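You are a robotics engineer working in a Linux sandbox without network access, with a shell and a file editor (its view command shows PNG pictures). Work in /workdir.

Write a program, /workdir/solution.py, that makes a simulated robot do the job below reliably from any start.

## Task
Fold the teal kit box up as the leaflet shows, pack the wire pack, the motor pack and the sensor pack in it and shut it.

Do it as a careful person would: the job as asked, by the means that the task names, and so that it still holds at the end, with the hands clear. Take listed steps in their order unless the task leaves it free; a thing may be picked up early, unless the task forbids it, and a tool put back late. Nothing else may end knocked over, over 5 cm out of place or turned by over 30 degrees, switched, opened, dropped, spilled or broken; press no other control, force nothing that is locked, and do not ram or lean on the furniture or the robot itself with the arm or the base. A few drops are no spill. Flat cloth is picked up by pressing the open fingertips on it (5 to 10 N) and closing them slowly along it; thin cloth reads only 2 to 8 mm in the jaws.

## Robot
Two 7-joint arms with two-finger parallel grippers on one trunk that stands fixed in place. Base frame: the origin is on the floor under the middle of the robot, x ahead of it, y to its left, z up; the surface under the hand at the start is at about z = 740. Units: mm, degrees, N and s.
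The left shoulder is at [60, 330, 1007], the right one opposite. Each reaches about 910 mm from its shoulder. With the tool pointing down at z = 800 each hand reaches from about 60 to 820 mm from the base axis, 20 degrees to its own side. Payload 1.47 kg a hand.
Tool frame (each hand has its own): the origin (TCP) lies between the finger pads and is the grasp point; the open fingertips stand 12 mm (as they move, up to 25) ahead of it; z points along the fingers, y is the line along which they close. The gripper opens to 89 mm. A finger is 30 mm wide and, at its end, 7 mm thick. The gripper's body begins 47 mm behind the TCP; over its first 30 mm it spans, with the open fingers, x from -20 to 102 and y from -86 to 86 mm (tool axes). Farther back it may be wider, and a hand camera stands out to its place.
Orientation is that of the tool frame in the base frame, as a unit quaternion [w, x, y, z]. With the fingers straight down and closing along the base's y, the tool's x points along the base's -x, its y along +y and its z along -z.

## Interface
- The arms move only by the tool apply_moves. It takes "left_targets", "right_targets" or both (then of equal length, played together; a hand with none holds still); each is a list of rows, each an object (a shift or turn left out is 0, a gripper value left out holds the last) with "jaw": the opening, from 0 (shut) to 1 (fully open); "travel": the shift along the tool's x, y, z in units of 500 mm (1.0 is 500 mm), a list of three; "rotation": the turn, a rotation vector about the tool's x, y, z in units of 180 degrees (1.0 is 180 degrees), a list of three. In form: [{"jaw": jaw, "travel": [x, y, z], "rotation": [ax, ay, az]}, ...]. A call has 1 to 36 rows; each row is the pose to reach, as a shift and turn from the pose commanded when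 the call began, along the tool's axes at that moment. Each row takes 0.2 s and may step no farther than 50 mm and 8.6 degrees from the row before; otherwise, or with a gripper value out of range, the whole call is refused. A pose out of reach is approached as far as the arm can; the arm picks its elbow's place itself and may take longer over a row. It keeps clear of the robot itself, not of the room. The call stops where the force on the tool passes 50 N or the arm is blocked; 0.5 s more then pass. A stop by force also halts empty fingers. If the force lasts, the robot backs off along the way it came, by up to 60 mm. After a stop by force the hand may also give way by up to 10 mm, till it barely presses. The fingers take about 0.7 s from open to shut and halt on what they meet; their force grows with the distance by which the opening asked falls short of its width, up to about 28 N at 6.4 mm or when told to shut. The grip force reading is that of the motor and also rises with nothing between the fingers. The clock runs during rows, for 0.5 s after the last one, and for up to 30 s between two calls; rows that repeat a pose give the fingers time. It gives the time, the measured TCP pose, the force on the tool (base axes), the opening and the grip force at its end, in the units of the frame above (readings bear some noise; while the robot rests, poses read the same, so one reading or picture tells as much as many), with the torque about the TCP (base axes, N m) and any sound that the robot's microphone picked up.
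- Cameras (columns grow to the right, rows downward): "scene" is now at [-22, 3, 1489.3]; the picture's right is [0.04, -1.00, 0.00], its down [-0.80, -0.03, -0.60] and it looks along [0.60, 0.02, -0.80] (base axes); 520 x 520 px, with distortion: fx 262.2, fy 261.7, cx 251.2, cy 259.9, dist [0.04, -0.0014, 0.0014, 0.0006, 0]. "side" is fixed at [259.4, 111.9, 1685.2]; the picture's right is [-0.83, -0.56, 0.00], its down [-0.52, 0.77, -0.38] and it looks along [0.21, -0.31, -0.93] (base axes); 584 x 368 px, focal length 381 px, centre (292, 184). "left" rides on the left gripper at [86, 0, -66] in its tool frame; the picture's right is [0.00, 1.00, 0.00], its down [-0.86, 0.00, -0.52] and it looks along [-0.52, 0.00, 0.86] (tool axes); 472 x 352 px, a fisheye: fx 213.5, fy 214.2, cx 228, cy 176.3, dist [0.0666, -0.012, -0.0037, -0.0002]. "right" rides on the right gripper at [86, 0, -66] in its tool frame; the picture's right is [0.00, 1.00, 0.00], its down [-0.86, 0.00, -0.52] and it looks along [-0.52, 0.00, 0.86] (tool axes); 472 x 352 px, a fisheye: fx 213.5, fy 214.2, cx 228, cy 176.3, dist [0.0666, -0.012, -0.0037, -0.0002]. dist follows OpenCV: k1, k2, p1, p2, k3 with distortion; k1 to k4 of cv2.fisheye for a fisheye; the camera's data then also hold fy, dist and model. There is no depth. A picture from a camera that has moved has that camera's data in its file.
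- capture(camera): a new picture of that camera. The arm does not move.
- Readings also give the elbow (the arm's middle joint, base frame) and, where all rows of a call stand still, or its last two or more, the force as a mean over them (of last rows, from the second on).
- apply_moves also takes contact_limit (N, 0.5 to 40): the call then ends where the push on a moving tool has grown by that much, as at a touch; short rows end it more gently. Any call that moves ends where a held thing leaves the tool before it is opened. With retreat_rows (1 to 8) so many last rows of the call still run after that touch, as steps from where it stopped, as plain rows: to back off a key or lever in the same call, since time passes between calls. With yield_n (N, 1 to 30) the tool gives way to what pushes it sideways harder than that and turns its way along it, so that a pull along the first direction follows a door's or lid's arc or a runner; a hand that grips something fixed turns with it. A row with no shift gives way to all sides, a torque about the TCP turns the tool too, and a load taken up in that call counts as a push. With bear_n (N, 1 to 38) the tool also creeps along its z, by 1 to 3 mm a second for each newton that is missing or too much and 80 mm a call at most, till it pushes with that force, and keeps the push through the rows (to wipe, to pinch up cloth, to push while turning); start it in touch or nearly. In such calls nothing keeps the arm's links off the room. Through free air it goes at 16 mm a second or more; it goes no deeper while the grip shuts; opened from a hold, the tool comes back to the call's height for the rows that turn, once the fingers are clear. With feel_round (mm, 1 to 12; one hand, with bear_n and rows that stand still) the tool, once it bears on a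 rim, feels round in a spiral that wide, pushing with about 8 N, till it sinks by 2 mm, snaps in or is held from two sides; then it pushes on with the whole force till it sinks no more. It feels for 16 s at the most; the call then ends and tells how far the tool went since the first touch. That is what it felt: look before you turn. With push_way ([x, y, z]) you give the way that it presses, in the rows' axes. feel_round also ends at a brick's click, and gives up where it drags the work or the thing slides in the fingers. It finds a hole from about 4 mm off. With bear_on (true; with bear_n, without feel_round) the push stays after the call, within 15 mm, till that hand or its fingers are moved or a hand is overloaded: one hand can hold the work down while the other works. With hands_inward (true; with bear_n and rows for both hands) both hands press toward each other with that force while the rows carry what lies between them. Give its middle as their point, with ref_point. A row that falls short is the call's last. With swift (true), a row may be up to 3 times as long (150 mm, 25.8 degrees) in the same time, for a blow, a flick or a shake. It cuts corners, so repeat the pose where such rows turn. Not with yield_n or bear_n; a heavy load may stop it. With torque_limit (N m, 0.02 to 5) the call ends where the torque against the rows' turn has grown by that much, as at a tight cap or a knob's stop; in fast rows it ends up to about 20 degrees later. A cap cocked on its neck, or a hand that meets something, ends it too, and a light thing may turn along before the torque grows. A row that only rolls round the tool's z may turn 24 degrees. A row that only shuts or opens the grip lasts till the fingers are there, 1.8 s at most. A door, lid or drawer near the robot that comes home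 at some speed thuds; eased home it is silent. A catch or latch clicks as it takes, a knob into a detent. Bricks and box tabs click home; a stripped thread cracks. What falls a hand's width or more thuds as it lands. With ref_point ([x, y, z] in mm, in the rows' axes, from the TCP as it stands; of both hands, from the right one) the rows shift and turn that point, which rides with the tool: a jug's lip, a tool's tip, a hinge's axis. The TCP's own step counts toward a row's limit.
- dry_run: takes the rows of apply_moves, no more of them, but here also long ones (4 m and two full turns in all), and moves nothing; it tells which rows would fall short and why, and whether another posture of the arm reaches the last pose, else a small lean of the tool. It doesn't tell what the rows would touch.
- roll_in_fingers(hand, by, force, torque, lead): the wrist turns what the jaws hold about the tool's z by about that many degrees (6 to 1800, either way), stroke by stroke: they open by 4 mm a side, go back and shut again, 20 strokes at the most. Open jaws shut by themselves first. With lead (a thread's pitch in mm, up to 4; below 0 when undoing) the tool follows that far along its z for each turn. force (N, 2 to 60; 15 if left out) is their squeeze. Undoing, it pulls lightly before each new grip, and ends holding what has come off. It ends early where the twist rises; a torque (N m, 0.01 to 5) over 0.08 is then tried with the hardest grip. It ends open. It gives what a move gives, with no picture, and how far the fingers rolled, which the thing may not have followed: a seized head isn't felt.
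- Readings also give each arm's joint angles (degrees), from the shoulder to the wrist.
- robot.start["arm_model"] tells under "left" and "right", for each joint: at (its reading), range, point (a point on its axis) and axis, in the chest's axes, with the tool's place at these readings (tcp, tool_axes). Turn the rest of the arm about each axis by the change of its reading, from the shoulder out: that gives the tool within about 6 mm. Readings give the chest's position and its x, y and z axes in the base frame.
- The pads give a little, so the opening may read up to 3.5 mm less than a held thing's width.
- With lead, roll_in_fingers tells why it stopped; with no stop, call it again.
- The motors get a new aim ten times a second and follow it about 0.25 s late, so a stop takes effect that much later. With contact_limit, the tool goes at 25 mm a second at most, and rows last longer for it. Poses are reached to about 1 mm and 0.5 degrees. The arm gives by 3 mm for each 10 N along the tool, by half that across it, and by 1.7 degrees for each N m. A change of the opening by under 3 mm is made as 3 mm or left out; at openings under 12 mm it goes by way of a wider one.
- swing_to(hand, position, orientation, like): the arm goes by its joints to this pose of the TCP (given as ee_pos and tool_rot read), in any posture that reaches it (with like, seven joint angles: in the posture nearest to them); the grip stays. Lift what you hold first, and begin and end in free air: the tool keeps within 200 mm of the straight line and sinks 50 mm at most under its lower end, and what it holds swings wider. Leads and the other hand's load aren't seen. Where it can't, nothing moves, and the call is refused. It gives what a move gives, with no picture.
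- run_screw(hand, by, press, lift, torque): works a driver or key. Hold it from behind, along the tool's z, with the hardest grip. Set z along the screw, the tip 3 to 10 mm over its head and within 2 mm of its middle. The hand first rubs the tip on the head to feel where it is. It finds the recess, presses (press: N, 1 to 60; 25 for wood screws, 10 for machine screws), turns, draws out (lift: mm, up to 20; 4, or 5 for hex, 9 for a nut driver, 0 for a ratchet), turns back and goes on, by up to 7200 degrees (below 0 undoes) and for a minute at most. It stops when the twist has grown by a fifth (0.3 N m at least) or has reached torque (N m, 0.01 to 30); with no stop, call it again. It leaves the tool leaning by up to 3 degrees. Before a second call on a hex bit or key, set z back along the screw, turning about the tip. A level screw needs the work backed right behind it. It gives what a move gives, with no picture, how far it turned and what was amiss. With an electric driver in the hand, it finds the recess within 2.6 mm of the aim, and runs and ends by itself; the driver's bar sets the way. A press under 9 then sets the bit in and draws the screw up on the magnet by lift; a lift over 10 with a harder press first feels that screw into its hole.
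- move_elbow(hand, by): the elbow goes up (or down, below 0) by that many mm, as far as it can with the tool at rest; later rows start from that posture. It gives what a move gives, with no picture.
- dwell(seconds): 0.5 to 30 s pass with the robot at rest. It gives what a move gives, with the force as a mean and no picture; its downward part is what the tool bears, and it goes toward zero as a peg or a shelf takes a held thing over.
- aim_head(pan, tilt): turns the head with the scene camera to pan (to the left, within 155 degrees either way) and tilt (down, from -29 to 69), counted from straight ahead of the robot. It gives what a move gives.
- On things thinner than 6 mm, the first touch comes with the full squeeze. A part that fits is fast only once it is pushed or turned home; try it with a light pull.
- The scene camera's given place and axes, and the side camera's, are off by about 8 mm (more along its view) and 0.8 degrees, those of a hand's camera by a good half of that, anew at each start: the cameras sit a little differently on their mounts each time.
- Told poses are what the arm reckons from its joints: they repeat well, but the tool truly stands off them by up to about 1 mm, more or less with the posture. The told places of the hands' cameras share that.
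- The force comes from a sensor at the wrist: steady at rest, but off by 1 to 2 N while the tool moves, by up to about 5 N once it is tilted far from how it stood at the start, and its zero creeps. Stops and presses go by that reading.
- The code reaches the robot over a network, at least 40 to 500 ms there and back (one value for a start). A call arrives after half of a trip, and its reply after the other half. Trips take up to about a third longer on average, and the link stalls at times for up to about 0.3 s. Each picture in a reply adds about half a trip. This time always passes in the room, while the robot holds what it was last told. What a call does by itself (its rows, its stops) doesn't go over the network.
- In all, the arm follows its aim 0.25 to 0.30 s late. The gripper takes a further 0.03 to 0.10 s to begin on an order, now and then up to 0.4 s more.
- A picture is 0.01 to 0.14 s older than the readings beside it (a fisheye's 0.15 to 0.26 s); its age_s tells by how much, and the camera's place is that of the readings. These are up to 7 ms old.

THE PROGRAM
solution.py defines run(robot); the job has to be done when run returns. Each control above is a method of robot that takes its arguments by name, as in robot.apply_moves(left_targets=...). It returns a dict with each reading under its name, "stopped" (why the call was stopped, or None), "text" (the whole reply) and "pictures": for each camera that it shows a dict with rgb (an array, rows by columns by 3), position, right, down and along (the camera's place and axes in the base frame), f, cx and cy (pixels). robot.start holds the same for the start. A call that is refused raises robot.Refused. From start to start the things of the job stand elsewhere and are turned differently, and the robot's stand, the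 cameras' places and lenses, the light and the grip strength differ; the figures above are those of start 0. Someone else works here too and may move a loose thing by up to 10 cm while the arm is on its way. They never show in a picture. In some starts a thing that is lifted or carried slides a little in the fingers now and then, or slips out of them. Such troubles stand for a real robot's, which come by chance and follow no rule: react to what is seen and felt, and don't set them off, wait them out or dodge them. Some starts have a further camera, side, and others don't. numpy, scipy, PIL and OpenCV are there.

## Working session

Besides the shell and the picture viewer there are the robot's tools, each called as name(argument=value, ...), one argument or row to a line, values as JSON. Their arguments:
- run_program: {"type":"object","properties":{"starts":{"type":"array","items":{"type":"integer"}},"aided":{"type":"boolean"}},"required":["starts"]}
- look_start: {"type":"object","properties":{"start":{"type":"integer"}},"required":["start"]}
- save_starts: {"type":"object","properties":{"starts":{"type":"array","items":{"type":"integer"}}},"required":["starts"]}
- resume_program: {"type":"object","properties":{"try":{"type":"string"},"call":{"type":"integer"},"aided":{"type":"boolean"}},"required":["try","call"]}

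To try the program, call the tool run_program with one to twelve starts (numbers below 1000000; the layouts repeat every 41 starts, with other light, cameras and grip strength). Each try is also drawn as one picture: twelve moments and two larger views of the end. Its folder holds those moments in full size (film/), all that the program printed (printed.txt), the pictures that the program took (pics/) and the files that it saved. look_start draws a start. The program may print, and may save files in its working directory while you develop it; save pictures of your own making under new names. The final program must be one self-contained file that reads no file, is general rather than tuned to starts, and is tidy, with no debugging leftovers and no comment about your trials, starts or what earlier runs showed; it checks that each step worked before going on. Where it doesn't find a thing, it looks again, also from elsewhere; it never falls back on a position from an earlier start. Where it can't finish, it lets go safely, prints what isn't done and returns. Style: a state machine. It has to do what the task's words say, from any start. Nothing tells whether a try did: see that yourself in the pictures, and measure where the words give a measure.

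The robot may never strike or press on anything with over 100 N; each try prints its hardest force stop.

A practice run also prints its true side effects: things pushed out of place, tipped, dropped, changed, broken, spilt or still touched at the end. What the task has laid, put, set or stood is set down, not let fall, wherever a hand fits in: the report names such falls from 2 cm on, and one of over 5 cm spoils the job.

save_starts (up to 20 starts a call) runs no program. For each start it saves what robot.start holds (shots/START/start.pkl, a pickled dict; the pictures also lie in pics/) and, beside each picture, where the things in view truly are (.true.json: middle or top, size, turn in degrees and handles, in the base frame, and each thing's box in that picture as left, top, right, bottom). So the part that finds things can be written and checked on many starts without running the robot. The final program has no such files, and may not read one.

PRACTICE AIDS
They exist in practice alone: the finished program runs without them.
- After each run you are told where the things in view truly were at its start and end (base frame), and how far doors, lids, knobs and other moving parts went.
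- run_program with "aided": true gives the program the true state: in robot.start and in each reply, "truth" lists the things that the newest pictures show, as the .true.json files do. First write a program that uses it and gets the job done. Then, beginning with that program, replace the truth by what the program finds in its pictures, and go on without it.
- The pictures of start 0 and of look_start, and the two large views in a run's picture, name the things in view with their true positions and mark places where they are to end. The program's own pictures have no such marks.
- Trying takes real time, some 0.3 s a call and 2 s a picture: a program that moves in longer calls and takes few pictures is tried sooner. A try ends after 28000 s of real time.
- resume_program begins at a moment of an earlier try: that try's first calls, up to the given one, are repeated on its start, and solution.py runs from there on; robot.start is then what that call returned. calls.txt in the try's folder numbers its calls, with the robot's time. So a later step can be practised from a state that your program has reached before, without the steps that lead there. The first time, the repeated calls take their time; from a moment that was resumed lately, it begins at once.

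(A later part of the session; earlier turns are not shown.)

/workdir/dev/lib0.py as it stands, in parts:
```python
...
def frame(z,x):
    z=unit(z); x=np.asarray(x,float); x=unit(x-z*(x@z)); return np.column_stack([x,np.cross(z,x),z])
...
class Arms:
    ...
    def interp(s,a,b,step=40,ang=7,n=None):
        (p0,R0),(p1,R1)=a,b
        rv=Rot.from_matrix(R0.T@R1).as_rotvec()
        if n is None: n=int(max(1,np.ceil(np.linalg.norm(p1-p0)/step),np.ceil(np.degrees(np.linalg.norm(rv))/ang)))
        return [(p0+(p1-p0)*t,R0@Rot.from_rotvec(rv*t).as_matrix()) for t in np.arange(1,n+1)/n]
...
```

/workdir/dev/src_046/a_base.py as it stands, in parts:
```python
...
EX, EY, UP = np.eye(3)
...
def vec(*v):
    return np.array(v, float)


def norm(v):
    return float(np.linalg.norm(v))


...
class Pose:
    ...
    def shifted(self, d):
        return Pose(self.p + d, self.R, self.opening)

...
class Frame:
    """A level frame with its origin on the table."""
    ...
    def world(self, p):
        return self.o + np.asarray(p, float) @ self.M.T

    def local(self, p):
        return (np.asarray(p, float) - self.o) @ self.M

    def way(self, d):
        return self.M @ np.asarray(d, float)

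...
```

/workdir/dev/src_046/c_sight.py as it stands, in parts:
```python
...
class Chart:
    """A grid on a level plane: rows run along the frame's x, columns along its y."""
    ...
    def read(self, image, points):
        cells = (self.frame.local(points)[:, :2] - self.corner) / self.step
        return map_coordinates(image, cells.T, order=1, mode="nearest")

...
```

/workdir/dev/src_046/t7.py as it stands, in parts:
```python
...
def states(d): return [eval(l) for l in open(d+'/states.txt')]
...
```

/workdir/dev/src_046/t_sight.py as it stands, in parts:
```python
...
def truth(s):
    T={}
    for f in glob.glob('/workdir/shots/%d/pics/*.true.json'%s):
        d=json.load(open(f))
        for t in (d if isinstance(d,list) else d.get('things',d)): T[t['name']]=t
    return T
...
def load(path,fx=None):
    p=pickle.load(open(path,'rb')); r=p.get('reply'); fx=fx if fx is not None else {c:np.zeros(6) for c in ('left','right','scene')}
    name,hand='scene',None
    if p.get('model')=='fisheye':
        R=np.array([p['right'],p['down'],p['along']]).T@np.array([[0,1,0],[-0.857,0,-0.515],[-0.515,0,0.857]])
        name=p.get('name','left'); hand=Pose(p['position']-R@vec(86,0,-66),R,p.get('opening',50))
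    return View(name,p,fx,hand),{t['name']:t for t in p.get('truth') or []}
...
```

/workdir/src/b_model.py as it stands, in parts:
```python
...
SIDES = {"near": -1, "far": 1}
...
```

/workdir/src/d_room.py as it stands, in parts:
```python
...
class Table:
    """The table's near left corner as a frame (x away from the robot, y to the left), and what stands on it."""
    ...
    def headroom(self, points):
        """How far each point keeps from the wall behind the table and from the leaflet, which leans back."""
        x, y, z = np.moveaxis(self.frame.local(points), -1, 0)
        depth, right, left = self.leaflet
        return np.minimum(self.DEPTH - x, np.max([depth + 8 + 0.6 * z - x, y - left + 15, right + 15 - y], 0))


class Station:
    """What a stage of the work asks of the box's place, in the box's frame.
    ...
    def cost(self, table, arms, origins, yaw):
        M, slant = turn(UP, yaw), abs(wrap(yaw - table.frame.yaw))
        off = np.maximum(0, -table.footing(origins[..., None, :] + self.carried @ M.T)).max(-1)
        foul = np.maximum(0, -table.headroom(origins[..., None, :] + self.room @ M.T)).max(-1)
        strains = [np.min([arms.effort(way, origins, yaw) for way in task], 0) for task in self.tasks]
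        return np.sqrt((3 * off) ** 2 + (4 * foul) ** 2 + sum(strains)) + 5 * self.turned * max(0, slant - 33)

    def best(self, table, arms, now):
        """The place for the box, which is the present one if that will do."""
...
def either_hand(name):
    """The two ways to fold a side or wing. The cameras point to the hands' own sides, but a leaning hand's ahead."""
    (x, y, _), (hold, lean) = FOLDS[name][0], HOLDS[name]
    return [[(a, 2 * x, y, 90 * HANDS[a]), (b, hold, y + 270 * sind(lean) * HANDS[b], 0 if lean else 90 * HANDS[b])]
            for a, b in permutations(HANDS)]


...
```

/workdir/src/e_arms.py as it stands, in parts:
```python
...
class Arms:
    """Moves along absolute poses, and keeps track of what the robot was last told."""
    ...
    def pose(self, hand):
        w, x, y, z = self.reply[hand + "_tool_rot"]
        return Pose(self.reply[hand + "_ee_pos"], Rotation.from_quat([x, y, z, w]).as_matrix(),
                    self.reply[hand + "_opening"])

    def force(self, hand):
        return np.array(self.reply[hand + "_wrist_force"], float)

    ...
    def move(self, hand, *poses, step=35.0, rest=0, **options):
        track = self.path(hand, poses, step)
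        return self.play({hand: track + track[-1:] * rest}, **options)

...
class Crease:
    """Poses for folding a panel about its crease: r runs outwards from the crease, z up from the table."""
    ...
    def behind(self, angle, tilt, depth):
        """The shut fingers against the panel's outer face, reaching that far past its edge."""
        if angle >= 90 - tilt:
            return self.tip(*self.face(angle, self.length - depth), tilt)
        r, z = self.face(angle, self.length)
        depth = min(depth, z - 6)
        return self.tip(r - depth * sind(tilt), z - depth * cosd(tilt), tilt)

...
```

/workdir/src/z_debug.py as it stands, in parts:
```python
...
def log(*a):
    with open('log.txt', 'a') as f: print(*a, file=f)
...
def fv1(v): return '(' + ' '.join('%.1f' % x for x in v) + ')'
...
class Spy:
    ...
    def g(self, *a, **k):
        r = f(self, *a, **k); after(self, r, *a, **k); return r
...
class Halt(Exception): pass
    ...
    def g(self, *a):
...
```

```bash
cd /workdir && sed -n 1,14p runs/049_start75/log.txt | cut -c1-200; sed -n 14,22p runs/049_start75/log.txt | cut -c1-200;  ./T 049_start75 112 122 'NS|FS' b; grep -n "look #1[5-9]\|glance #1[5-9]" runs/049_start62/log.txt
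```

```text
survey #0 0s
calibrate #6 13s
  cal z739.4 err(-0.3 0.2 -0.0) table (239 156 0) (328 -712 -216) 3
fold_sides #33 69s
  glance #43 err(-0.6 0.7 -0.1) ag0.83
   ! #57 stopped in row 8 (right hand): the force on the tool passed its limit at 50 N (the readings are from after the stop); the commanded pose is now the measured one
  SETBACK #57 stopped in row 8 (right hand): the force on the tool passed its limit at 50 N (the readings are from after the stop); the commanded pose is now the me
recover #57 116s
  look #68 (411 -163 1) err(-0.5 -0.2 0.1) ag0.99 FS=29/31.6 FBE=3/0.0 FFE=1/-0.0
fold_sides #68 140s
  glance #79 err(-1.2 1.0 0.2) ag0.83
  look #92 (410 -163 1) err(-0.2 -0.6 0.2) ag0.90 FS=93/92.1 FBE=-30/-31.2 FFE=-32/-31.2
  pick #97 wire pack left (402 91) err(-0.1 -0.8 0.4) o35.7
  look #106 (410 -163 1) err(-0.3 -0.6 0.2) ag0.91 
  look #106 (410 -163 1) err(-0.3 -0.6 0.2) ag0.91 
  pick #111 motor pack left (512 65) err(0.7 0.5 0.4) o39.9
  SETBACK #121 the motor pack met something on its way down
recover #121 267s
  look #131 (410 -163 1) err(-0.1 -0.7 0.1) ag0.91 
fold_sides #131 283s
  pick #137 motor pack right (512 66) err(-0.8 1.3 -0.1) o56.1
  look #146 (410 -163 1) err(0.0 -0.5 0.1) ag0.91 
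  pick #152 sensor pack right (592 -16) err(-1.0 0.5 -0.2) o61.1
#112 L(104 226 67) F(-1 0 0) o40 e-1 b(0 1 0) FS=92
#113 L(172 280 67) F(-1 0 0) o40 e-5 b(0 1 0) FS=92
#114 L(173 278 22) F(0 0 1) o40 e-5 b(0 1 0) FS=92
#115 L(174 278 22) F(-1 0 2) o40 e-5 b(0 1 0) FS=92
#116 L(173 278 67) F(0 0 0) o40 e-4 b(0 1 0) FS=92
#117 L(104 227 67) F(-1 0 0) o40 e-1 b(0 1 0) FS=92
#118 L(105 227 4) F(0 0 1) o40 e-1 b(0 1 0) FS=92
#119 L(105 226 4) F(0 0 1) o40 e-1 b(0 1 0) FS=92
#120 L(106 227 4) F(0 1 1) o49 e-1 b(0 1 0) FS=92
#121 L(105 228 94) F(0 0 0) o49 e-1 b(0 1 0) FS=92
#122 L(106 228 149) F(-1 0 0) o49 e-1 b(0 1 0) FS=92
17:  look #150 (412 -95 -3) err(-0.6 0.9 -0.0) ag0.92 NS=88/87.2 NBE=-12/-12.9 NFE=-13/-12.9
19:  glance #158 err(-0.7 1.3 -0.0) ag0.92
20:  glance #165 err(0.1 0.6 -0.0) ag0.88
21:  look #175 (413 -96 -3) err(0.0 0.6 0.3) ag0.96 NS=85/84.1 NBE=79/81.6 FS=84/82.6 FBE=79/81.1
22:  glance #182 err(-0.7 1.0 0.4) ag0.86
23:  glance #189 err(0.8 1.4 0.4) ag0.71
```

```bash
cd /workdir && ls shots | tr '\n' ' '; python3 - <<'E'
import json,glob
f=sorted(glob.glob('shots/34/pics/*scene*.true.json'))
print(f)
for t in json.load(open(f[0])) if isinstance(json.load(open(f[0])),list) else json.load(open(f[0]))['things']:
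    if not t['name'].startswith('teal kit box '): print(t)
E
cat src/t12.py src/t13.py | head -40; cat src/t_sight.py
```

```text
0 1 10 11 12 13 14 15 16 17 18 19 2 20 21 22 23 24 25 26 27 28 29 3 30 31 32 33 34 35 36 37 38 39 4 40 5 6 7 8 9 ['shots/34/pics/000_scene.true.json']
{'name': 'teal kit box', 'centre': [411.0, -163.0, 741.0], 'size': [173.0, 143.0, 3.0], 'yaw': -179.0, 'tilt': 0, 'foot_top_z': [740.0, 743.0], 'box': [241, 241, 285, 282]}
{'name': 'wire pack', 'centre': [402.0, 91.0, 749.0], 'size': [84.0, 36.0, 18.0], 'yaw': 172.0, 'tilt': 0, 'foot_top_z': [740.0, 758.0], 'box': [197, 265, 207, 286]}
{'name': 'motor pack', 'centre': [512.0, 66.0, 751.0], 'size': [56.0, 40.0, 22.0], 'yaw': 158.0, 'tilt': 0, 'foot_top_z': [740.0, 762.0], 'box': [198, 245, 212, 259]}
{'name': 'sensor pack', 'centre': [593.0, -17.0, 749.0], 'size': [62.0, 42.0, 18.0], 'yaw': -18.0, 'tilt': 0, 'foot_top_z': [740.0, 758.0], 'box': [215, 228, 226, 241]}
exec(open('/workdir/src/t_sight.py').read())
# packs in the tray seen in looks
import collections
R=[]
for f in sorted(glob.glob('/workdir/runs/04[23]_*/v*.pkl')):
    D=pickle.load(open(f,'rb'))
    if D['state']!='pack' or D['name']=='scene': continue
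    v,box,D=lv(f)
    for n in PACKS:
        t=D['now'].get(n)
        if not t or t.get('tilt',0)>3: continue
        c=vec(*t['centre'][:2],box.frame.o[2]); l=box.frame.local(c); ins=abs(l[0])<86 and abs(l[1])<70
        if not ins or v.hand.opening>25: continue
        s=find_pack(v,box,n,c+UP*3,150)
        R.append((n,v.name,None if not s else (*(box.frame.local(s[0].o)-l)[:2],(s[0].yaw-t['yaw']+90)%180-90,s[1])))
for n in PACKS:
  for h in HANDS:
    X=[r[2] for r in R if r[0]==n and r[1]==h]; Y=np.array([x for x in X if x is not None and x[3]<9])
    print(n,h,len(X),len(Y),Y.mean(0),Y.std(0),np.abs(Y).max(0))
exec(open('/workdir/src/t_sight.py').read())
R=[]
for f in sorted(glob.glob('/workdir/runs/044_start[56]/v*.pkl'))+sorted(glob.glob('/workdir/runs/044_start14/v*.pkl'))+sorted(glob.glob('/workdir/runs/043_start32/v*.pkl')):
    v,box,D=lv(f)
    if 'teal kit box' not in D['now'] or D['state'] in('survey','calibrate'): continue
    rgb=np.asarray(v.picture['rgb'],float); g=rgb[100,200]/np.maximum(v.rgb[100,200],1e-3)*180
    pale=rgb.min(2); old=np.median(rgb[pale>=np.percentile(pale,70)],0)
    R.append((f.split('/')[-2][-7:],v.name,agreement([v],true_box(D['truth'])),*(g/old)))
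for k in sorted({r[:2] for r in R}):
    X=np.array([r[2:] for r in R if r[:2]==k]); print(k,len(X),'ag min %.2f mean %.2f'%(X[:,0].min(),X[:,0].mean()),np.median(X[:,1:],0),X[:,1:].min(0),X[:,1:].max(0))
import sys,pickle,json,time,glob
src=''.join(open('/workdir/src/'+f).read() for f in ('a_base.py','b_model.py','c_sight.py','d_room.py','e_arms.py'))
exec(src)
from PIL import Image
np.set_printoptions(precision=2,suppress=True,linewidth=200)
def truth(s):
    T={}
    for f in glob.glob('/workdir/shots/%d/pics/*.true.json'%s):
        d=json.load(open(f))
        for t in (d if isinstance(d,list) else d.get('things',d)): T[t['name']]=t
    return T
def draw(view,box,k=2,reach=2):
    im=cv2.resize(np.asarray(view.picture['rgb']),None,fx=k,fy=k,interpolation=cv2.INTER_CUBIC)
    e=view.edges(box,reach); uv=view.camera.project(box.rim(view.camera.eye)[0])[0]
    for i in e.due: cv2.circle(im,tuple(np.round((uv[i]+0.5)*k-0.5).astype(int)),1,(255,255,0) if i in e.which else (255,0,0),-1)
    return im

def true_box(T):
    b=T['teal kit box']; yaw=b['yaw']-180
    P=[(0,0)];Q=[b['centre'][:2]]
    for n,p in (('front wall',(0,71.5)),('back wall',(0,-71.5)),('left side',(86.5,0)),('right side',(-86.5,0))):
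        t=T.get('teal kit box '+n)
        if t: P.append(p); Q.append(t['pivot'][:2])
    P=np.array(P,float);Q=np.array(Q,float)
    if len(P)>=3:
        a=P-P.mean(0);c=Q-Q.mean(0); y2=np.degrees(np.arctan2((a[:,0]*c[:,1]-a[:,1]*c[:,0]).sum(),(a*c).sum()))
        yaw=yaw+np.clip(wrap(y2-yaw),-0.5,0.5)
    o=Q.mean(0)-turn(UP,yaw)[:2,:2]@P.mean(0)
    B=Box(Frame(o[0],o[1],740,yaw))
    for n in PANELS:
        m='teal kit box '+n.replace('near','right').replace('far','left').replace('wing','lid wing').replace('flap','lid flap')
        if m in T: B.angles[n]=float(T[m]['now'])
    return B
def load(path,fx=None):
    p=pickle.load(open(path,'rb')); r=p.get('reply'); fx=fx if fx is not None else {c:np.zeros(6) for c in ('left','right','scene')}
    name,hand='scene',None
    if p.get('model')=='fisheye':
        R=np.array([p['right'],p['down'],p['along']]).T@np.array([[0,1,0],[-0.857,0,-0.515],[-0.515,0,0.857]])
        name=p.get('name','left'); hand=Pose(p['position']-R@vec(86,0,-66),R,p.get('opening',50))
    return View(name,p,fx,hand),{t['name']:t for t in p.get('truth') or []}
def sheet(ims,path,cols=3):
    h=max(i.shape[0] for i in ims); w=max(i.shape[1] for i in ims)
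    ims=[np.pad(i,((0,h-i.shape[0]),(0,w-i.shape[1]),(0,0))) for i in ims]
    while len(ims)%cols: ims.append(ims[0]*0)
    Image.fromarray(np.vstack([np.hstack(ims[i:i+cols]) for i in range(0,len(ims),cols)])).save(path)
def lv(path):
    d=pickle.load(open(path,'rb')); v=View(d['name'],d['picture'],d['fixes'],d['hand'] and Pose(*d['hand']),d.get('bulk',()))
    return v,Box(Frame(*d['box']),d['angles']),d
```

```bash
cd /workdir && ls runs/049_start75/pics | head -30; ls runs/049_start75/film; cat src/c_sight.py
```

```text
000_left.json
000_left.png
000_right.json
000_right.png
000_scene.json
000_scene.png
000_side.json
000_side.png
008_scene.json
008_scene.png
010_right.json
010_right.png
014_right.json
014_right.png
017_right.json
017_right.png
019_right.json
019_right.png
034_left.json
034_left.png
038_left.json
038_left.png
041_left.json
041_left.png
043_left.json
043_left.png
056_right.json
056_right.png
085_scene.json
085_scene.png
00_0s.png
01_47s.png
02_89s.png
03_136s.png
04_199s.png
05_311s.png
06_428s.png
07_633s.png
08_745s.png
09_920s.png
10_1076s.png
11_1287s.png
# ---------------------------------------------------------------- sight

class Camera:
    """A picture's camera; 'fix' shifts (mm) and turns (degrees) it on its mount."""

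    def __init__(self, picture, fix):
        axes = np.array([picture[k] for k in ("right", "down", "along")], float)
        self.picture, self.eye = picture, picture["position"] + fix[:3] @ axes
        self.axes = Rotation.from_rotvec(np.radians(fix[3:])).as_matrix() @ axes

    def project(self, points):
        c = self.picture
        x, y, z = np.moveaxis((points - self.eye) @ self.axes.T, -1, 0)
        k = c.get("dist", np.zeros(5))
        if c.get("model") == "fisheye":
            r = np.hypot(x, y) + 1e-9
            t = np.arctan2(r, z)
            bent = t * np.polyval([k[3], k[2], k[1], k[0], 1], t * t)
            u, v, lost = x / r * bent, y / r * bent, t > 1.05
        else:
            u, v = x / np.maximum(z, 1), y / np.maximum(z, 1)
            r2 = u * u + v * v
            g, lost = np.polyval([k[4], k[1], k[0], 1], r2), r2 > 4
            u, v = (u * g + 2 * k[2] * u * v + k[3] * (r2 + 2 * u * u),
                    v * g + k[2] * (r2 + 2 * v * v) + 2 * k[3] * u * v)
        return np.stack([c["cx"] + c["f"] * u, c["cy"] + c.get("fy", c["f"]) * v], -1), lost


class View:
    """One picture, balanced to neutral greys.

    'hand' is the pose of the hand that carries the camera, and 'bulk' lists balls that fill the arms in view."""

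    def __init__(self, name, picture, fixes, hand=None, bulk=()):
        self.name, self.picture, self.fixes, self.hand, self.bulk = name, picture, fixes, hand, bulk
        rgb = np.asarray(picture["rgb"], np.float32)
        neutral = rgb[rgb.min(2) > 0.7 * rgb.max(2)]
        grey = np.median(neutral[neutral.min(1) >= np.percentile(neutral.min(1), 65)], 0)
        self.rgb = rgb * (180 / grey).astype(np.float32)
        r, g, b = np.moveaxis(cv2.GaussianBlur(self.rgb, (0, 0), 0.5), 2, 0)
        self.green = g - r
        self.tint = np.where((b < 1.35 * g + 4) & (b > 0.6 * g - 4), self.green / (g + 10), 0)
        self.colours = {"box": self.tint > 0.3,
                        "wire pack": (g - b > 0.25 * g + 8) & (g - b > 1.6 * (r - g)) & (r > g - 5),
                        "motor pack": (r - g > 0.2 * r + 10) & (np.abs(g - b) < 0.35 * (r - g)),
                        "sensor pack": (b - g > 0.15 * b + 8) & (b - g > 0.7 * (g - r))}

    @property
    def camera(self):
        return Camera(self.picture, self.fixes[self.name])

    def pixels(self, points):
        """Where points show, and whether they do: within the picture and not behind the hand itself."""
        camera = self.camera
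        uv, lost = camera.project(points)
        seen = ~lost & (uv > 3).all(-1) & (uv < np.array(self.rgb.shape[1::-1]) - 4).all(-1)
        if self.hand is not None:
            eye, ways = (camera.eye - self.hand.p) @ self.hand.R, (points - camera.eye) @ self.hand.R
            half, tip = self.hand.opening / 2, tip_reach(self.hand.opening)
            for x in (17, 0, -17):
                share = (x - eye[0]) / np.minimum(ways[..., 0], -1e-6)
                y, z = np.abs(eye[1] + ways[..., 1] * share), eye[2] + ways[..., 2] * share
                solid = (y < half + np.interp(z, [-45, -25, 10], [70, 30, 18])) & ((y > half - 6) | (z < -15))
                seen &= ~(solid & (share < 1) & (z < tip + 9))
        return uv, seen

    def unblocked(self, points):
        """Whether the sight lines to the points pass clear of the arms."""
        eye = self.camera.eye
        ways, clear = points - eye, np.ones(points.shape[:-1], bool)
        for centre, radius in self.bulk:
            share = np.clip(ways @ (centre - eye) / (ways * ways).sum(-1), 0, 1)
            clear &= np.linalg.norm(eye + ways * share[..., None] - centre, axis=-1) > radius
        return clear

    def flatten(self, image, chart):
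        """The image as it lies on the chart's plane, and where that plane is seen."""
        uv, seen = self.pixels(chart.points)
        uv = uv.astype(np.float32)
        return cv2.remap(image.astype(np.float32), uv[..., 0], uv[..., 1], cv2.INTER_LINEAR), seen

    def edges(self, box, reach, without=()):
        """Looks across the box's rim for the end of the teal, up to 'reach' pixels from where it should be."""
        eye = self.camera.eye
        points, normals, faces = box.rim(eye)
        uv, seen = self.pixels(points)
        seen &= self.unblocked(points) & np.array([name not in without for name in PANELS])[RIM_OWNER]
        along = self.pixels(points + np.cross(normals, faces))[0] - uv
        along /= np.linalg.norm(along, axis=1)[:, None] + 1e-9
        across = along[:, ::-1] * [1, -1]
        scale = ((self.pixels(points + normals)[0] - uv) * across).sum(1)
        across *= np.sign(scale)[:, None]
        shares = box.crossings(eye, points - normals * 2)
        shares[np.arange(len(points)), RIM_OWNER] = np.inf
        beyond = points + normals * (3 / np.maximum(np.abs(scale), 0.1))[:, None]
        skyline = np.isinf(box.crossings(eye, beyond).min(1))
        cut_shows = RIM_CUT & (((eye - points) * normals).sum(1) > 0.5 * np.linalg.norm(eye - points, axis=1))
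        due = np.flatnonzero(seen & (shares.min(1) > 0.99) & (np.abs(scale) > 0.08) & (skyline | cut_shows))

        steps = np.arange(-reach - 3, reach + 3.1, 0.5)
        line = uv[due, None] + across[due, None] * steps[:, None]
        green, tint = (sum(map_coordinates(image, (line + along[due, None] * d).T[::-1], order=1, mode="nearest")
                           for d in (-1, 0, 1)).T / 3 for image in (self.green, self.tint))
        drop = np.maximum(green[:, :-2] - green[:, 2:], 0)
        rows, mid = np.arange(len(due)), np.arange(6, len(steps) - 6)
        before = np.maximum(tint[:, mid - 3], tint[:, mid - 5])
        after = np.minimum(tint[:, mid + 1], np.minimum(tint[:, mid + 3], tint[:, mid + 5]))
        peak = (drop[:, mid - 1] >= drop[:, mid - 2]) & (drop[:, mid - 1] >= drop[:, mid])
        merit = np.where(peak & (before > 0.3) & (after < 0.65 * before),
                         drop[:, mid - 1] * (1 - 0.5 * (steps[mid] / reach) ** 2), 0)
        best = mid[merit.argmax(1)] if len(due) else mid[:0]
        window = best[:, None] + np.arange(-2, 3)
        weights = drop[rows[:, None], window - 1] + 1e-6
        shift = (weights * steps[window]).sum(1) / weights.sum(1)
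        found = merit.max(1) > 4
        return Edges(due, found, uv[due] + across[due] * shift[:, None], across[due], skyline[due])


class Edges:
    """The rim points that a view should show, and those of them that were found in it."""

    def __init__(self, due, found, pixels, across, skyline):
        self.due, self.which, self.pixels, self.across = due, due[found], pixels[found], across[found]
        self.trust = np.where(skyline[found], 1.0, 0.4) * np.where(RIM_CUT[self.which], 1.0, 0.5)

    def misses(self, box, camera):
        uv = camera.project(box.rim(camera.eye, self.which)[0])[0]
        return ((uv - self.pixels) * self.across).sum(1)


class Chart:
    """A grid on a level plane: rows run along the frame's x, columns along its y."""

    def __init__(self, frame, xs, ys, step, height=0.0):
        self.frame, self.step, self.corner = frame, step, vec(xs[0], ys[0])
        x, y = np.meshgrid(np.arange(*xs, step), np.arange(*ys, step), indexing="ij")
        self.places = np.stack([x, y, np.full(x.shape, height)], -1)
        self.points = frame.world(self.places)

    def paint(self, outlines, margin=0.0):
        """The cells that outlines (in the base frame) cover, grown by the margin."""
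        image = np.zeros(self.points.shape[:2], np.uint8)
        for outline in outlines:
            cells = (self.frame.local(outline)[:, :2] - self.corner)[:, ::-1] / self.step
            cv2.fillPoly(image, [np.round(cells * 16).astype(np.int32)], 1, shift=4)
        return self.clearance(image > 0) <= margin

    def read(self, image, points):
        cells = (self.frame.local(points)[:, :2] - self.corner) / self.step
        return map_coordinates(image, cells.T, order=1, mode="nearest")

    def clearance(self, taken):
        return np.minimum(cv2.distanceTransform((~taken).astype(np.uint8), cv2.DIST_L2, 5), 999) * self.step


def cast(eye, points, z):
    """Where the sight lines through the points meet the level z."""
    return eye + (points - eye) * ((z - eye[2]) / (points[:, 2] - eye[2]))[:, None]


def fit_box(views, box, creases=(), calibrate=False, reaches=(10, 5, 2.5, 2), slack=(60, 60, 20), without=()):
    """Fits the box's place, the named creases and, if asked, the cameras' mounts to the views."""
    cameras = sorted({view.name for view in views}) if calibrate else []
    fixes, n = views[0].fixes, 3 + len(creases)
    state = np.concatenate([box.frame.o[:2], [box.frame.yaw], [box.angles[c] for c in creases]]
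                           + [fixes[c] for c in cameras])
    prior = np.concatenate([state[:n], np.zeros(6 * len(cameras))])
    spread = np.concatenate([slack, [12] * len(creases)] + [[4, 4, 6, 0.5, 0.5, 0.5]] * len(cameras))

    def unpack(x):
        for i, c in enumerate(cameras):
            fixes[c] = x[n + 6 * i:n + 6 * i + 6].copy()
        return Box(Frame(x[0], x[1], box.frame.o[2], x[2]), {**box.angles, **dict(zip(creases, x[3:]))})

    def misses(x):
        trial = unpack(x)
        return np.concatenate([e.misses(trial, view.camera) for e, view in zip(edges, views)])

    for reach in reaches:
        edges = [view.edges(unpack(state), reach, without) for view in views]
        trust = np.concatenate([e.trust for e in edges])
        miss = misses(state)
        slopes = np.stack([(misses(state + d) - miss) / 0.01 for d in np.eye(len(state)) * 0.01], 1)
        step = np.zeros(len(state))
        for width in (1.0, 0.5, 0.25, 0.25):
            weights = trust / (1 + ((miss + slopes @ step) / (width * reach)) ** 2)
            step = -np.linalg.solve(slopes.T * weights @ slopes + np.diag(1 / spread ** 2),
                                    slopes.T @ (weights * miss) + (state - prior) / spread ** 2)
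        state = state + step
    return unpack(state)


def support(views, box, reach=2):
    """How many points of the box's rim the views should show, and how many of them they do."""
    edges = [view.edges(box, reach) for view in views]
    return sum(len(e.due) for e in edges), sum(len(e.which) for e in edges)


def agreement(views, box):
    due, found = support(views, box)
    return found / (due + 2)


def scan_crease(views, box, name):
    """The box with that crease at the angle which the views bear out best; in doubt, at the one expected."""
    def merit(trial):
        due, found = support(views, trial, 3)
        return 1.5 * found - 0.5 * due - min(0.3 * abs(trial.angles[name] - box.angles[name]), 7)

    angles = range(-40 if name.endswith("ear") else 0, 97, 4)
    return max([box, *(box.folded({name: float(a)}) for a in angles)], key=merit)


def scan_lid(views, box, table):
    """The box with its back wall and lid at those angles whose outline covers the teal in the views best."""
    chart = Chart(box.frame, (-170, 171), (-400, 260), 3.0)
    clear = table.headroom(chart.points) > 0
    sights = [(view.camera.eye, *view.flatten(view.colours["box"], chart), view.unblocked(chart.points) & clear)
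              for view in views]

    def mismatch(trial):
        wrong = sum(((chart.paint([cast(eye, o, box.frame.o[2]) for o in trial.outlines()]) != (teal > 0.5))
                     & seen & free).sum() for eye, teal, seen, free in sights)
        return wrong + 2 * sum(abs(trial.angles[name] - box.angles[name]) for name in SHUT)

    return min((box.folded({"back wall": back, "lid": lid, "flap": 90 if back + lid > 160 else 62})
                for back in range(0, 91, 6) for lid in range(0, 91, 6)), key=mismatch)


def search_box(view, box, turns):
    """Searches the whole table top for the box's shape, tried at the given turns from its last heading."""
    z, step = box.frame.o[2], 5.0
    chart = Chart(Frame(0, 0, z, 0), (-200, 1250), (-1000, 850), step)
    teal, seen = view.flatten(view.colours["box"], chart)
    scene = np.where(seen, teal - 0.4, 0).astype(np.float32)
    stencil = Chart(Frame(*box.frame.o, 0), (-340, 341), (-340, 341), step)
    best = -np.inf, box
    for yaw in box.frame.yaw + np.asarray(turns):
        shadows = [cast(view.camera.eye, o, z) for o in Box(Frame(*box.frame.o, yaw), box.angles).outlines()]
        shape = 2.0 * stencil.paint(shadows) - stencil.paint(shadows, 15)
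        _, merit, _, (column, row) = cv2.minMaxLoc(cv2.matchTemplate(scene, shape.astype(np.float32), cv2.TM_CCORR))
        if merit > best[0]:
            x, y = chart.corner - stencil.corner + vec(row, column) * step
            best = merit, Box(Frame(x, y, z, yaw), box.angles)
    return best[1]


def find_pack(view, box, name, near, radius):
    """The pack's frame, and by how much the outline of its colour misfits; None where it doesn't show."""
    length, width, height = PACKS[name]
    step = max(1.0, radius / 200)
    chart = Chart(Frame(*near, 0), (-radius, radius), (-radius, radius), step, height)
    colour, seen = view.flatten(view.colours[name], chart)
    eye, top = view.camera.eye, near[2] + height
    walls = [np.maximum(o, [-np.inf, -np.inf, top]) for o in box.outlines() if o[:, 2].max() > top + 5]
    seen &= ~chart.paint([cast(eye, wall, top) for wall in walls], 2)
    size = int(8 / step) | 1
    mask = cv2.morphologyEx(((colour > 0.5) & seen).astype(np.uint8), cv2.MORPH_CLOSE, np.ones((size, size), np.uint8))
    count, labels, stats, _ = cv2.connectedComponentsWithStats(mask)
    ways = np.stack([cosd(np.arange(0, 360, 10)), sind(np.arange(0, 360, 10))])
    open_view, best = chart.clearance(~seen) > 3 * step, None
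    for i in range(1, count):
        if not 0.3 < stats[i, cv2.CC_STAT_AREA] * step ** 2 / (length * width) < 3:
            continue
        cells = chart.points[labels == i][:, :2]
        extent, cut_off = (cells @ ways).max(0), ~open_view[labels == i][(cells @ ways).argmax(0)]

        def misfit(x):
            foot = pack_rim(name, Frame(x[0], x[1], near[2], x[2]))
            excess = (np.vstack([foot, cast(eye, foot, top)])[:, :2] @ ways).max(0) + x[3] - extent
            return np.append(np.where(cut_off & (excess > 0), 0.05 * excess, excess), x[3])

        for yaw in (0, 60, 120):
            result = least_squares(misfit, [*cells.mean(0), yaw, 0], max_nfev=15)
            error = np.sqrt(np.mean(result.fun ** 2)) + 0.3 * abs(result.x[3]) + 8 * cut_off.mean()
            if best is None or error < best[1]:
                best = Frame(result.x[0], result.x[1], near[2], result.x[2]), error
    return best
```

```bash
cd /workdir && cat build.py && cat dev/ed.py && cp -r src dev/src_049 && cat > dev/p75.py <<'E'
_ob = Crease.overbend
def ob(self, arms, hand, start, end, wait, tilts=(12, 20), depth=7):
    at = lambda angle: self.behind(angle, np.interp(angle, [26, 110], tilts), np.interp(angle, [100, 135], [12, depth]))
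    out = self.frame.way(self.out)
    arms.move(hand, *[at(start).shifted(out * 14 + UP * 28)] * 5, rest=3)
    log('wp', fv1(self.frame.local(arms.pose(hand).tip)), arms.pose(hand).opening, arms.force(hand))
    t = arms.move(hand, at(start).shifted(out * 12), step=4, contact_limit=4)
    log('touch', t, fv1(self.frame.local(arms.pose(hand).tip)), fv1(self.frame.local(at(start).shifted(out * 12).tip)), arms.force(hand))
    for c in ('side', 'left', 'right', 'scene'):
        try: arms.robot.capture(camera=c)
        except Exception: pass
    raise Halt()
Crease.overbend = ob
E
./build.py resume=runs/049_start75:33 patch=dev/p75.py
```

```text
#!/usr/bin/env python3
"""build.py [final] [stop=a,b] [resume=runs/0NN_startS:call] [patch=file]"""
import sys,glob
A=dict(a.split('=',1) if '=' in a else (a,'') for a in sys.argv[1:])
parts=sorted(glob.glob('/workdir/src/[a-h]_*.py'))
s='\n\n\n'.join(open(p).read().strip('\n') for p in parts)+'\n'
if 'final' not in A:
    res=None
    if 'resume' in A:
        d,c=A['resume'].split(':')
        res=[x for x in map(eval,open('/workdir/'+d+'/states.txt')) if x['calls']==int(c)][-1]
        if 'state' in A: res['state']=A['state']
    if 'patch' in A: s+='\n'+open(A['patch']).read()
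    s+='\nRESUME=%r\nSTOP=%r\nEXTRA=%r\n'%(res,A.get('stop','').split(','),[])+open('/workdir/src/z_debug.py').read()
open('/workdir/solution.py','w').write(s); compile(s,'s','exec'); print(len(s.split('\n')),'lines')
def sub(path, old, new, count=1):
    s=open(path).read()
    assert s.count(old)>=1, (path, old[:60])
    assert count!=1 or s.count(old)==1, (path, 'many', old[:60])
    open(path,'w').write(s.replace(old,new))
def between(path, a, b, new):
    s=open(path).read(); i=s.index(a); j=s.index(b,i) if b else len(s)
    open(path,'w').write(s[:i]+new+s[j:])
A,B,C,D,E,J,Z=['/workdir/src/'+f for f in 'a_base.py b_model.py c_sight.py d_room.py e_arms.py f_job.py z_debug.py'.split()]
1840 lines
```

resume_program(
  try="049_start75",
  call=33,
  aided=true,
)

```text
start 75: the program ran to its end; ended at 119 s after 30 calls; force stops 0; side effects: starter box is still touched; starter leaflet is still touched; picture: runs/050_start75/film.png
truly, at the start (base frame, mm): teal kit box middle [411.0, -163.0, 741.0], turned -179.0 degrees; wire pack middle [402.0, 91.0, 749.0], turned 172.0 degrees; teal kit box inside top [411.0, -164.0, 743.0], turned -179.0 degrees; motor pack middle [512.0, 66.0, 751.0], turned 158.0 degrees; sensor pack middle [593.0, -17.0, 749.0], turned -18.0 degrees; box leaflet middle [679.0, -327.0, 873.0], turned -91.0 degrees; teal kit box left back ear middle [524.0, -258.0, 741.0], turned to 0.0 degrees (shut 90.0, open 0.0); teal kit box left lid wing middle [515.0, -353.0, 741.0], turned to 0.0 degrees (shut 90.0, open 0.0); teal kit box back wall middle [412.0, -260.0, 741.0], turned to -0.0 degrees (shut 90.0, open 0.0); teal kit box lid middle [414.0, -352.0, 741.0], turned to -0.0 degrees (shut 90.0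, open 0.0); teal kit box left side middle [523.0, -161.0, 741.0], turned to -0.0 degrees (shut 90.0, open 0.0); teal kit box lid flap middle [415.0, -439.0, 741.0], turned to 0.0 degrees (shut 90.0, open 0.0); teal kit box right lid wing middle [313.0, -356.0, 741.0], turned to 0.0 degrees (shut 90.0, open 0.0); teal kit box right back ear middle [300.0, -261.0, 741.0], turned to 0.0 degrees (shut 90.0, open 0.0); teal kit box left front ear middle [522.0, -64.0, 741.0], turned to -0.0 degrees (shut 90.0, open 0.0); teal kit box right side middle [299.0, -164.0, 741.0], turned to -0.0 degrees (shut 90.0, open 0.0)
truly, at the end (base frame, mm): teal kit box middle [410.0, -163.0, 741.0], turned -179.0 degrees; wire pack middle [402.0, 91.0, 749.0], turned 172.0 degrees; teal kit box inside top [410.0, -165.0, 743.0], turned -179.0 degrees; motor pack middle [512.0, 66.0, 751.0], turned 158.0 degrees; sensor pack middle [593.0, -17.0, 749.0], turned -18.0 degrees; teal kit box left side middle [519.0, -162.0, 755.0], turned to 30.7 degrees (shut 90.0, open 0.0); teal kit box right side middle [298.0, -164.0, 741.0], turned to 0.1 degrees (shut 90.0, open 0.0); teal kit box left front ear middle [518.0, -65.0, 755.0], turned to -0.0 degrees (shut 90.0, open 0.0); teal kit box right front ear middle [298.0, -67.0, 742.0], turned to 0.0 degrees (shut 90.0, open 0.0); teal kit box left back ear middle [520.0, -259.0, 755.0], turned to 0.0 degrees (shut 90.0, open 0.0); teal kit box right back ear middle [299.0, -261.0, 742.0], turned to 0.1 degrees (shut 90.0, open 0.0); teal kit box front wall middle [410.0, -66.0, 742.0], turned to 0.0 degrees (shut 90.0, open 0.0); teal kit box back wall middle [411.0, -260.0, 741.0], turned to 0.1 degrees (shut 90.0, open 0.0); teal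 kit box wall top middle [409.0, -37.0, 742.0], turned to -0.0 degrees (shut 90.0, open 0.0); teal kit box inner wall middle [409.0, -8.0, 742.0], turned to -0.0 degrees (shut 90.0, open 0.0); teal kit box right lid wing middle [311.0, -356.0, 742.0], turned to -0.0 degrees (shut 90.0, open 0.0)
truly, parts that move: teal kit box left back ear turns from 90 (shut) to 0 (open) degrees: 0 at the start, 0 to 0 on the way, 0 at the end; teal kit box left lid wing turns from 90 (shut) to 0 (open) degrees: 0 at the start, 0 to 0 on the way, -0 at the end; teal kit box back wall turns from 90 (shut) to 0 (open) degrees: -0 at the start, -0 to 0.1 on the way, 0.1 at the end; teal kit box lid turns from 90 (shut) to 0 (open) degrees: -0 at the start, -0 to -0 on the way, 0 at the end; teal kit box left side turns from 90 (shut) to 0 (open) degrees: -0 at the start, -0 to 66.4 on the way, 30.7 at the end; teal kit box lid flap turns from 90 (shut) to 0 (open) degrees: 0 at the start, 0 to 0 on the way, 0 at the end; teal kit box right lid wing turns from 90 (shut) to 0 (open) degrees: 0 at the start, 0 to 0 on the way, -0 at the end; teal kit box right back ear turns from 90 (shut) to 0 (open) degrees: 0 at the start, 0 to 0.1 on the way, 0.1 at the end
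```

```bash
cd /workdir && cat runs/050_start75/log.txt; ls runs/050_start75/pics | tail -8
```

```text
fold_sides #33 70s
  glance #43 err(-0.5 1.1 0.1) ag0.84
wp (151.0 0.0 36.8) 0.0 [-0.7  0.2  0.3]
touch False (149.0 0.3 8.8) (148.9 0.0 9.1) [-1.3  0.4  0.9]
END 117s cpu 0s BW=0.1 NS=0.1 NBE=0.1 FS=30.7
079_side.json
079_side.png
080_left.json
080_left.png
081_right.json
081_right.png
082_scene.json
082_scene.png
```

```bash
cd /workdir && python3 -c "
from PIL import Image
a=Image.open('runs/050_start75/pics/079_side.png');b=Image.open('runs/050_start75/pics/080_left.png');c=Image.open('runs/050_start75/pics/081_right.png')
im=Image.new('RGB',(1060,730));im.paste(a,(0,0));im.paste(b,(586,0));im.paste(c,(0,372));im.save('v/a.png')"
```

```text
(no output)
```

View /workdir/v/a.png

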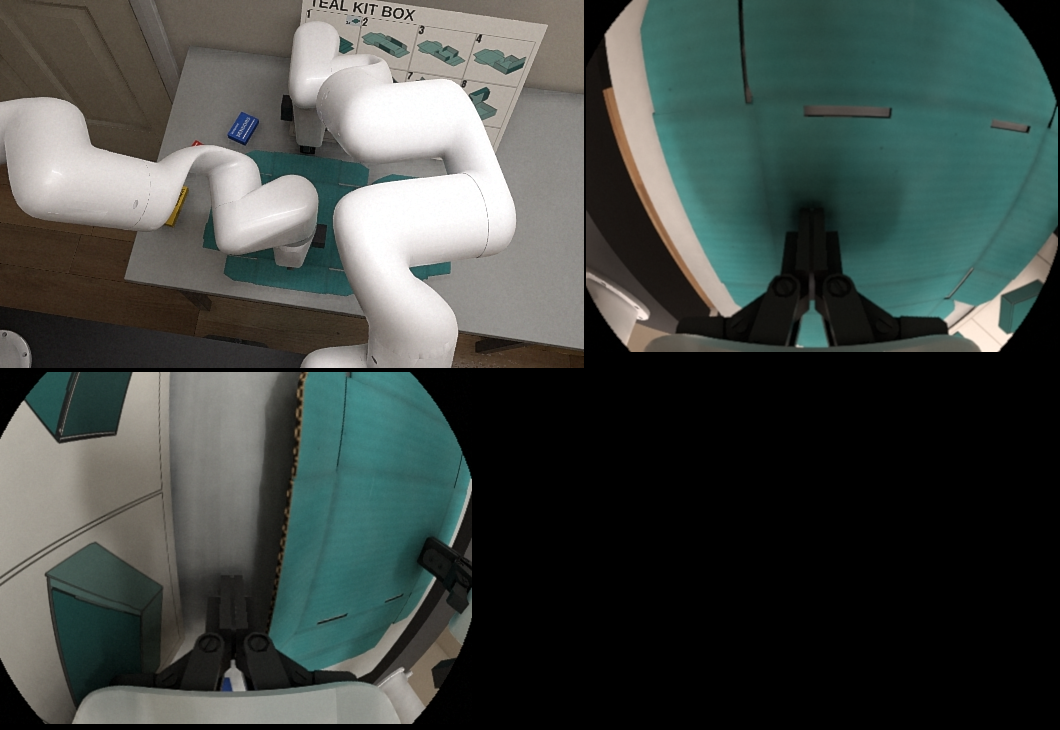

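```bash
cd /workdir && cat > src/t14.py <<'E'
exec(open('/workdir/src/t_sight.py').read())
import os,re
class R: pass
seen={}
for d in sorted(glob.glob('/workdir/runs/04[3-9]_*')):
    s=int(d.split('start')[-1]); 
    try: S=[x for x in map(eval,open(d+'/states.txt')) if x['state']=='fold_sides'][0]
    except Exception: continue
    if S['calls']>45: continue
    seen.setdefault(s%41,[]).append(S['job'])
for L in sorted(seen):
    r=R(); r.start=pickle.load(open('/workdir/shots/%d/start.pkl'%L,'rb')); arms=Arms(r); T=truth(L)
    j=seen[L][-1]; t=Table.__new__(Table); t.frame=Frame(*j['table'][0]); t.leaflet=j['table'][1]; t.chart=Chart(t.frame,(-260,560),(-1000,260),4.0)
    f=Frame(*j['box']); out=[]
    lf=T.get('box leaflet'); lf=lf and t.frame.local(vec(*lf['centre']))[0]-80
    for room in (160,172):
        FS={f"{side} side": Station(carried=[(150*sx,-12),(150*sx,12),(-70*sx,0)],room=[(room*sx,-20),(room*sx,20),(130*sx,0)],tasks=[either_hand(f"{side} side")],turned=False) for side,sx in SIDES.items()}
        name=min(FS,key=lambda n:FS[n].cost(t,arms,f.o,f.yaw)); g=FS[name].best(t,arms,f)
        hr=t.headroom(g.world(vec((160,-20,0),(160,20,0))*[SIDES[name.split()[0]],1,1])).min()
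        out.append('%s c%.0f drag%.0f head%.0f'%(name[:4],FS[name].cost(t,arms,f.o,f.yaw),norm(g.o-f.o),hr))
    print(L,'boxx %.0f'%t.frame.local(f.o)[0],'est',[round(x['table'][1][0]) for x in seen[L]],'true',lf and round(lf),out)
E
python3 src/t14.py
```

```text
0 boxx 116 est [324] true None ['far  c0 drag0 head55', 'far  c0 drag0 head55']
1 boxx 192 est [344] true None ['near c144 drag102 head316', 'near c144 drag102 head316']
2 boxx 144 est [336] true 371 ['far  c0 drag0 head41', 'far  c0 drag0 head41']
3 boxx 204 est [332, 332, 332] true None ['near c0 drag0 head293', 'near c0 drag0 head293']
4 boxx 192 est [360] true 371 ['near c0 drag0 head333', 'near c0 drag0 head333']
5 boxx 172 est [344, 344, 340] true 378 ['near c0 drag0 head333', 'near c0 drag0 head333']
6 boxx 152 est [340, 340] true 375 ['far  c0 drag0 head35', 'far  c0 drag0 head35']
7 boxx 184 est [328] true 371 ['near c0 drag0 head304', 'near c0 drag0 head304']
8 boxx 192 est [336] true 361 ['near c0 drag0 head303', 'near c0 drag0 head303']
9 boxx 116 est [324, 324, 324] true None ['far  c0 drag0 head55', 'far  c0 drag0 head55']
10 boxx 136 est [332] true None ['far  c0 drag0 head43', 'far  c0 drag0 head43']
11 boxx 192 est [352] true 362 ['far  c0 drag0 head8', 'far  c18 drag0 head8']
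12 boxx 156 est [336] true 372 ['near c0 drag0 head317', 'near c0 drag0 head317']
13 boxx 168 est [340, 340] true 376 ['far  c0 drag0 head19', 'far  c0 drag0 head19']
14 boxx 188 est [324] true 363 ['near c0 drag0 head285', 'near c0 drag0 head285']
15 boxx 188 est [344] true 367 ['near c0 drag0 head321', 'near c0 drag0 head321']
16 boxx 152 est [352] true None ['far  c0 drag0 head53', 'far  c0 drag0 head53']
17 boxx 172 est [332] true 373 ['near c0 drag0 head299', 'near c0 drag0 head299']
18 boxx 168 est [340] true 371 ['near c0 drag0 head327', 'near c0 drag0 head327']
19 boxx 188 est [320] true 361 ['near c20 drag0 head300', 'near c20 drag0 head300']
20 boxx 200 est [364] true 375 ['far  c0 drag0 head11', 'far  c3 drag0 head11']
21 boxx 136 est [332, 332, 332, 332] true 371 ['far  c60 drag66 head45', 'far  c60 drag66 head45']
22 boxx 172 est [340] true 374 ['near c0 drag0 head335', 'near c0 drag0 head335']
23 boxx 172 est [340] true None ['far  c0 drag0 head16', 'far  c0 drag0 head16']
24 boxx 176 est [336] true 369 ['far  c0 drag0 head7', 'near c3 drag0 head327']
25 boxx 160 est [336] true 375 ['far  c0 drag0 head24', 'far  c0 drag0 head24']
26 boxx 156 est [340] true 377 ['far  c0 drag0 head32', 'far  c0 drag0 head32']
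27 boxx 164 est [328, 328, 332] true None ['near c0 drag0 head15', 'near c0 drag0 head15']
28 boxx 176 est [332, 336, 332] true 368 ['near c0 drag0 head308', 'near c0 drag0 head308']
29 boxx 148 est [344] true None ['far  c1 drag0 head52', 'far  c1 drag0 head52']
30 boxx 152 est [352] true 388 ['far  c0 drag0 head47', 'far  c0 drag0 head47']
31 boxx 192 est [348] true None ['far  c9 drag0 head4', 'far  c34 drag18 head21']
32 boxx 128 est [320, 324] true 363 ['far  c0 drag0 head43', 'far  c0 drag0 head43']
33 boxx 152 est [328] true None ['far  c0 drag0 head34', 'far  c0 drag0 head34']
34 boxx 172 est [328, 328] true None ['far  c0 drag0 head4', 'far  c33 drag17 head21']
35 boxx 132 est [340] true None ['far  c0 drag0 head56', 'far  c0 drag0 head56']
36 boxx 156 est [328, 320] true None ['far  c0 drag0 head12', 'far  c0 drag0 head12']
37 boxx 140 est [332] true 370 ['far  c0 drag0 head39', 'far  c0 drag0 head39']
38 boxx 144 est [332] true None ['far  c0 drag0 head35', 'far  c0 drag0 head35']
39 boxx 172 est [336] true 378 ['near c0 drag0 head330', 'near c0 drag0 head330']
40 boxx 184 est [356] true None ['near c0 drag0 head335', 'near c0 drag0 head335']
```

```bash
cd /workdir && for s in 11 20 24 31 23; do d=$(ls -d runs/04[3-9]_start$s | tail -1); echo $d; grep "cal z" $d/log.txt; ./T $(basename $d) 42 60 'FS' | awk 'NR<=3 || (NR>=13 && NR<=17)'; python3 -c "
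import json,glob
for f in glob.glob('shots/$s/pics/*.true.json'):
    d=json.load(open(f)); d=d if isinstance(d,list) else d['things']
    for t in d:
        if t['name'] in('box leaflet','teal kit box'): print(t['name'],t['centre'],t['size'],t['yaw'],t.get('tilt'))
" | sort -u; done
```

```text
runs/044_start11
  cal z740.0 err(-0.1 0.8 0.0) table (189 247 0) (352 -724 -240) 3
#42 R(122 2 4) F(1 0 2) o46  
#43 R(114 1 4) F(2 -1 2) o46  
#44 R(115 1 3) F(10 0 1) o46  
#54 R(62 1 26) F(5 -2 6) o0  FS=140
#55 R(60 1 24) F(6 -3 9) o0  FS=144
#56 R(59 1 22) F(7 -3 10) o0  FS=147
#58 R(113 0 94) F(0 0 0) o0  FS=88
#59 R(63 -170 129) F(0 0 0) o0  FS=88
box leaflet [631.0, -239.0, 873.0] [420.0, 193.0, 265.0] -93.0 0
teal kit box [380.0, -181.0, 741.0] [173.0, 143.0, 3.0] -179.0 0
runs/046_start20
  cal z739.6 err(-0.3 0.5 -0.1) table (287 247 0) (364 -692 -212) 3
#42 L(-63 1 3) F(-1 2 37) o0 e13  
#43 R(120 0 102) F(0 0 0) o45 e6  
#45 R(121 1 7) F(0 0 0) o45 e8  
#55 R(103 1 33) F(8 0 6) o47 e7  FS=37
#56 R(129 1 36) F(0 0 0) o45 e8  FS=31
#57 R(143 1 17) F(0 0 0) o0 e8  FS=24
#58 L(-63 2 47) F(0 0 0) o0 e12  FS=24
#59 R(153 0 150) F(0 1 0) o0 e8  FS=24
box leaflet [742.0, -213.0, 873.0] [420.0, 193.0, 265.0] -89.0 0
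teal kit box [487.0, -168.0, 741.0] [173.0, 143.0, 3.0] -170.0 0
runs/046_start24
  cal z739.5 err(0.3 0.0 0.0) table (186 297 -0) (336 -712 -252) 3
#43 R(122 1 6) F(0 0 0) o46 e-5  
#44 R(122 1 3) F(0 -1 3) o46 e-5  
#45 R(115 0 3) F(1 -1 2) o46 e-5  
#55 R(130 1 35) F(0 0 0) o45 e-4  FS=31
#56 R(146 1 8) F(0 0 0) o0 e-6  FS=24
#57 R(61 1 26) F(4 -2 8) o0 e-4  FS=140
#58 R(59 1 24) F(4 -2 11) o0 e-4  FS=144
#59 R(58 1 22) F(4 -2 12) o0 e-4  FS=147
box leaflet [631.0, -194.0, 873.0] [420.0, 193.0, 265.0] -94.0 0
teal kit box [358.0, -147.0, 741.0] [173.0, 143.0, 3.0] 178.0 0
runs/048_start31
  cal z740.5 err(1.3 0.5 -0.1) table (290 145 0) (348 -764 -284) 3
#42 R(123 0 104) F(-1 0 0) o46 e4  
#44 R(123 0 7) F(0 0 0) o46 e6  
#45 R(122 1 4) F(-1 -1 2) o46 e6  
#55 R(104 0 34) F(8 0 5) o46 e5  FS=37
#56 R(131 1 37) F(0 0 0) o45 e5  FS=31
#57 R(146 0 9) F(-4 0 3) o0 e6  FS=31
#58 R(62 1 28) F(3 -1 6) o0 e5  FS=138
#59 R(60 1 25) F(3 -1 10) o0 e5  FS=143
teal kit box [480.0, -242.0, 741.0] [173.0, 143.0, 3.0] -179.0 0
runs/046_start23
  cal z740.1 err(0.8 0.1 -0.1) table (286 194 0) (340 -708 -240) 3
#42 R(121 1 104) F(0 0 0) o46 e4  
#44 R(121 0 7) F(0 0 0) o46 e5  
#45 R(121 1 4) F(-1 0 2) o46 e5  
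#55 R(103 0 33) F(9 0 5) o48 e4  FS=36
#56 R(131 0 37) F(0 0 0) o46 e5  FS=31
#57 R(146 0 9) F(0 0 0) o0 e6  FS=23
#58 R(62 0 27) F(6 0 5) o0 e5  FS=139
#59 R(59 0 24) F(7 -1 8) o0 e5  FS=144
teal kit box [457.0, -245.0, 741.0] [173.0, 143.0, 3.0] -178.0 0
```

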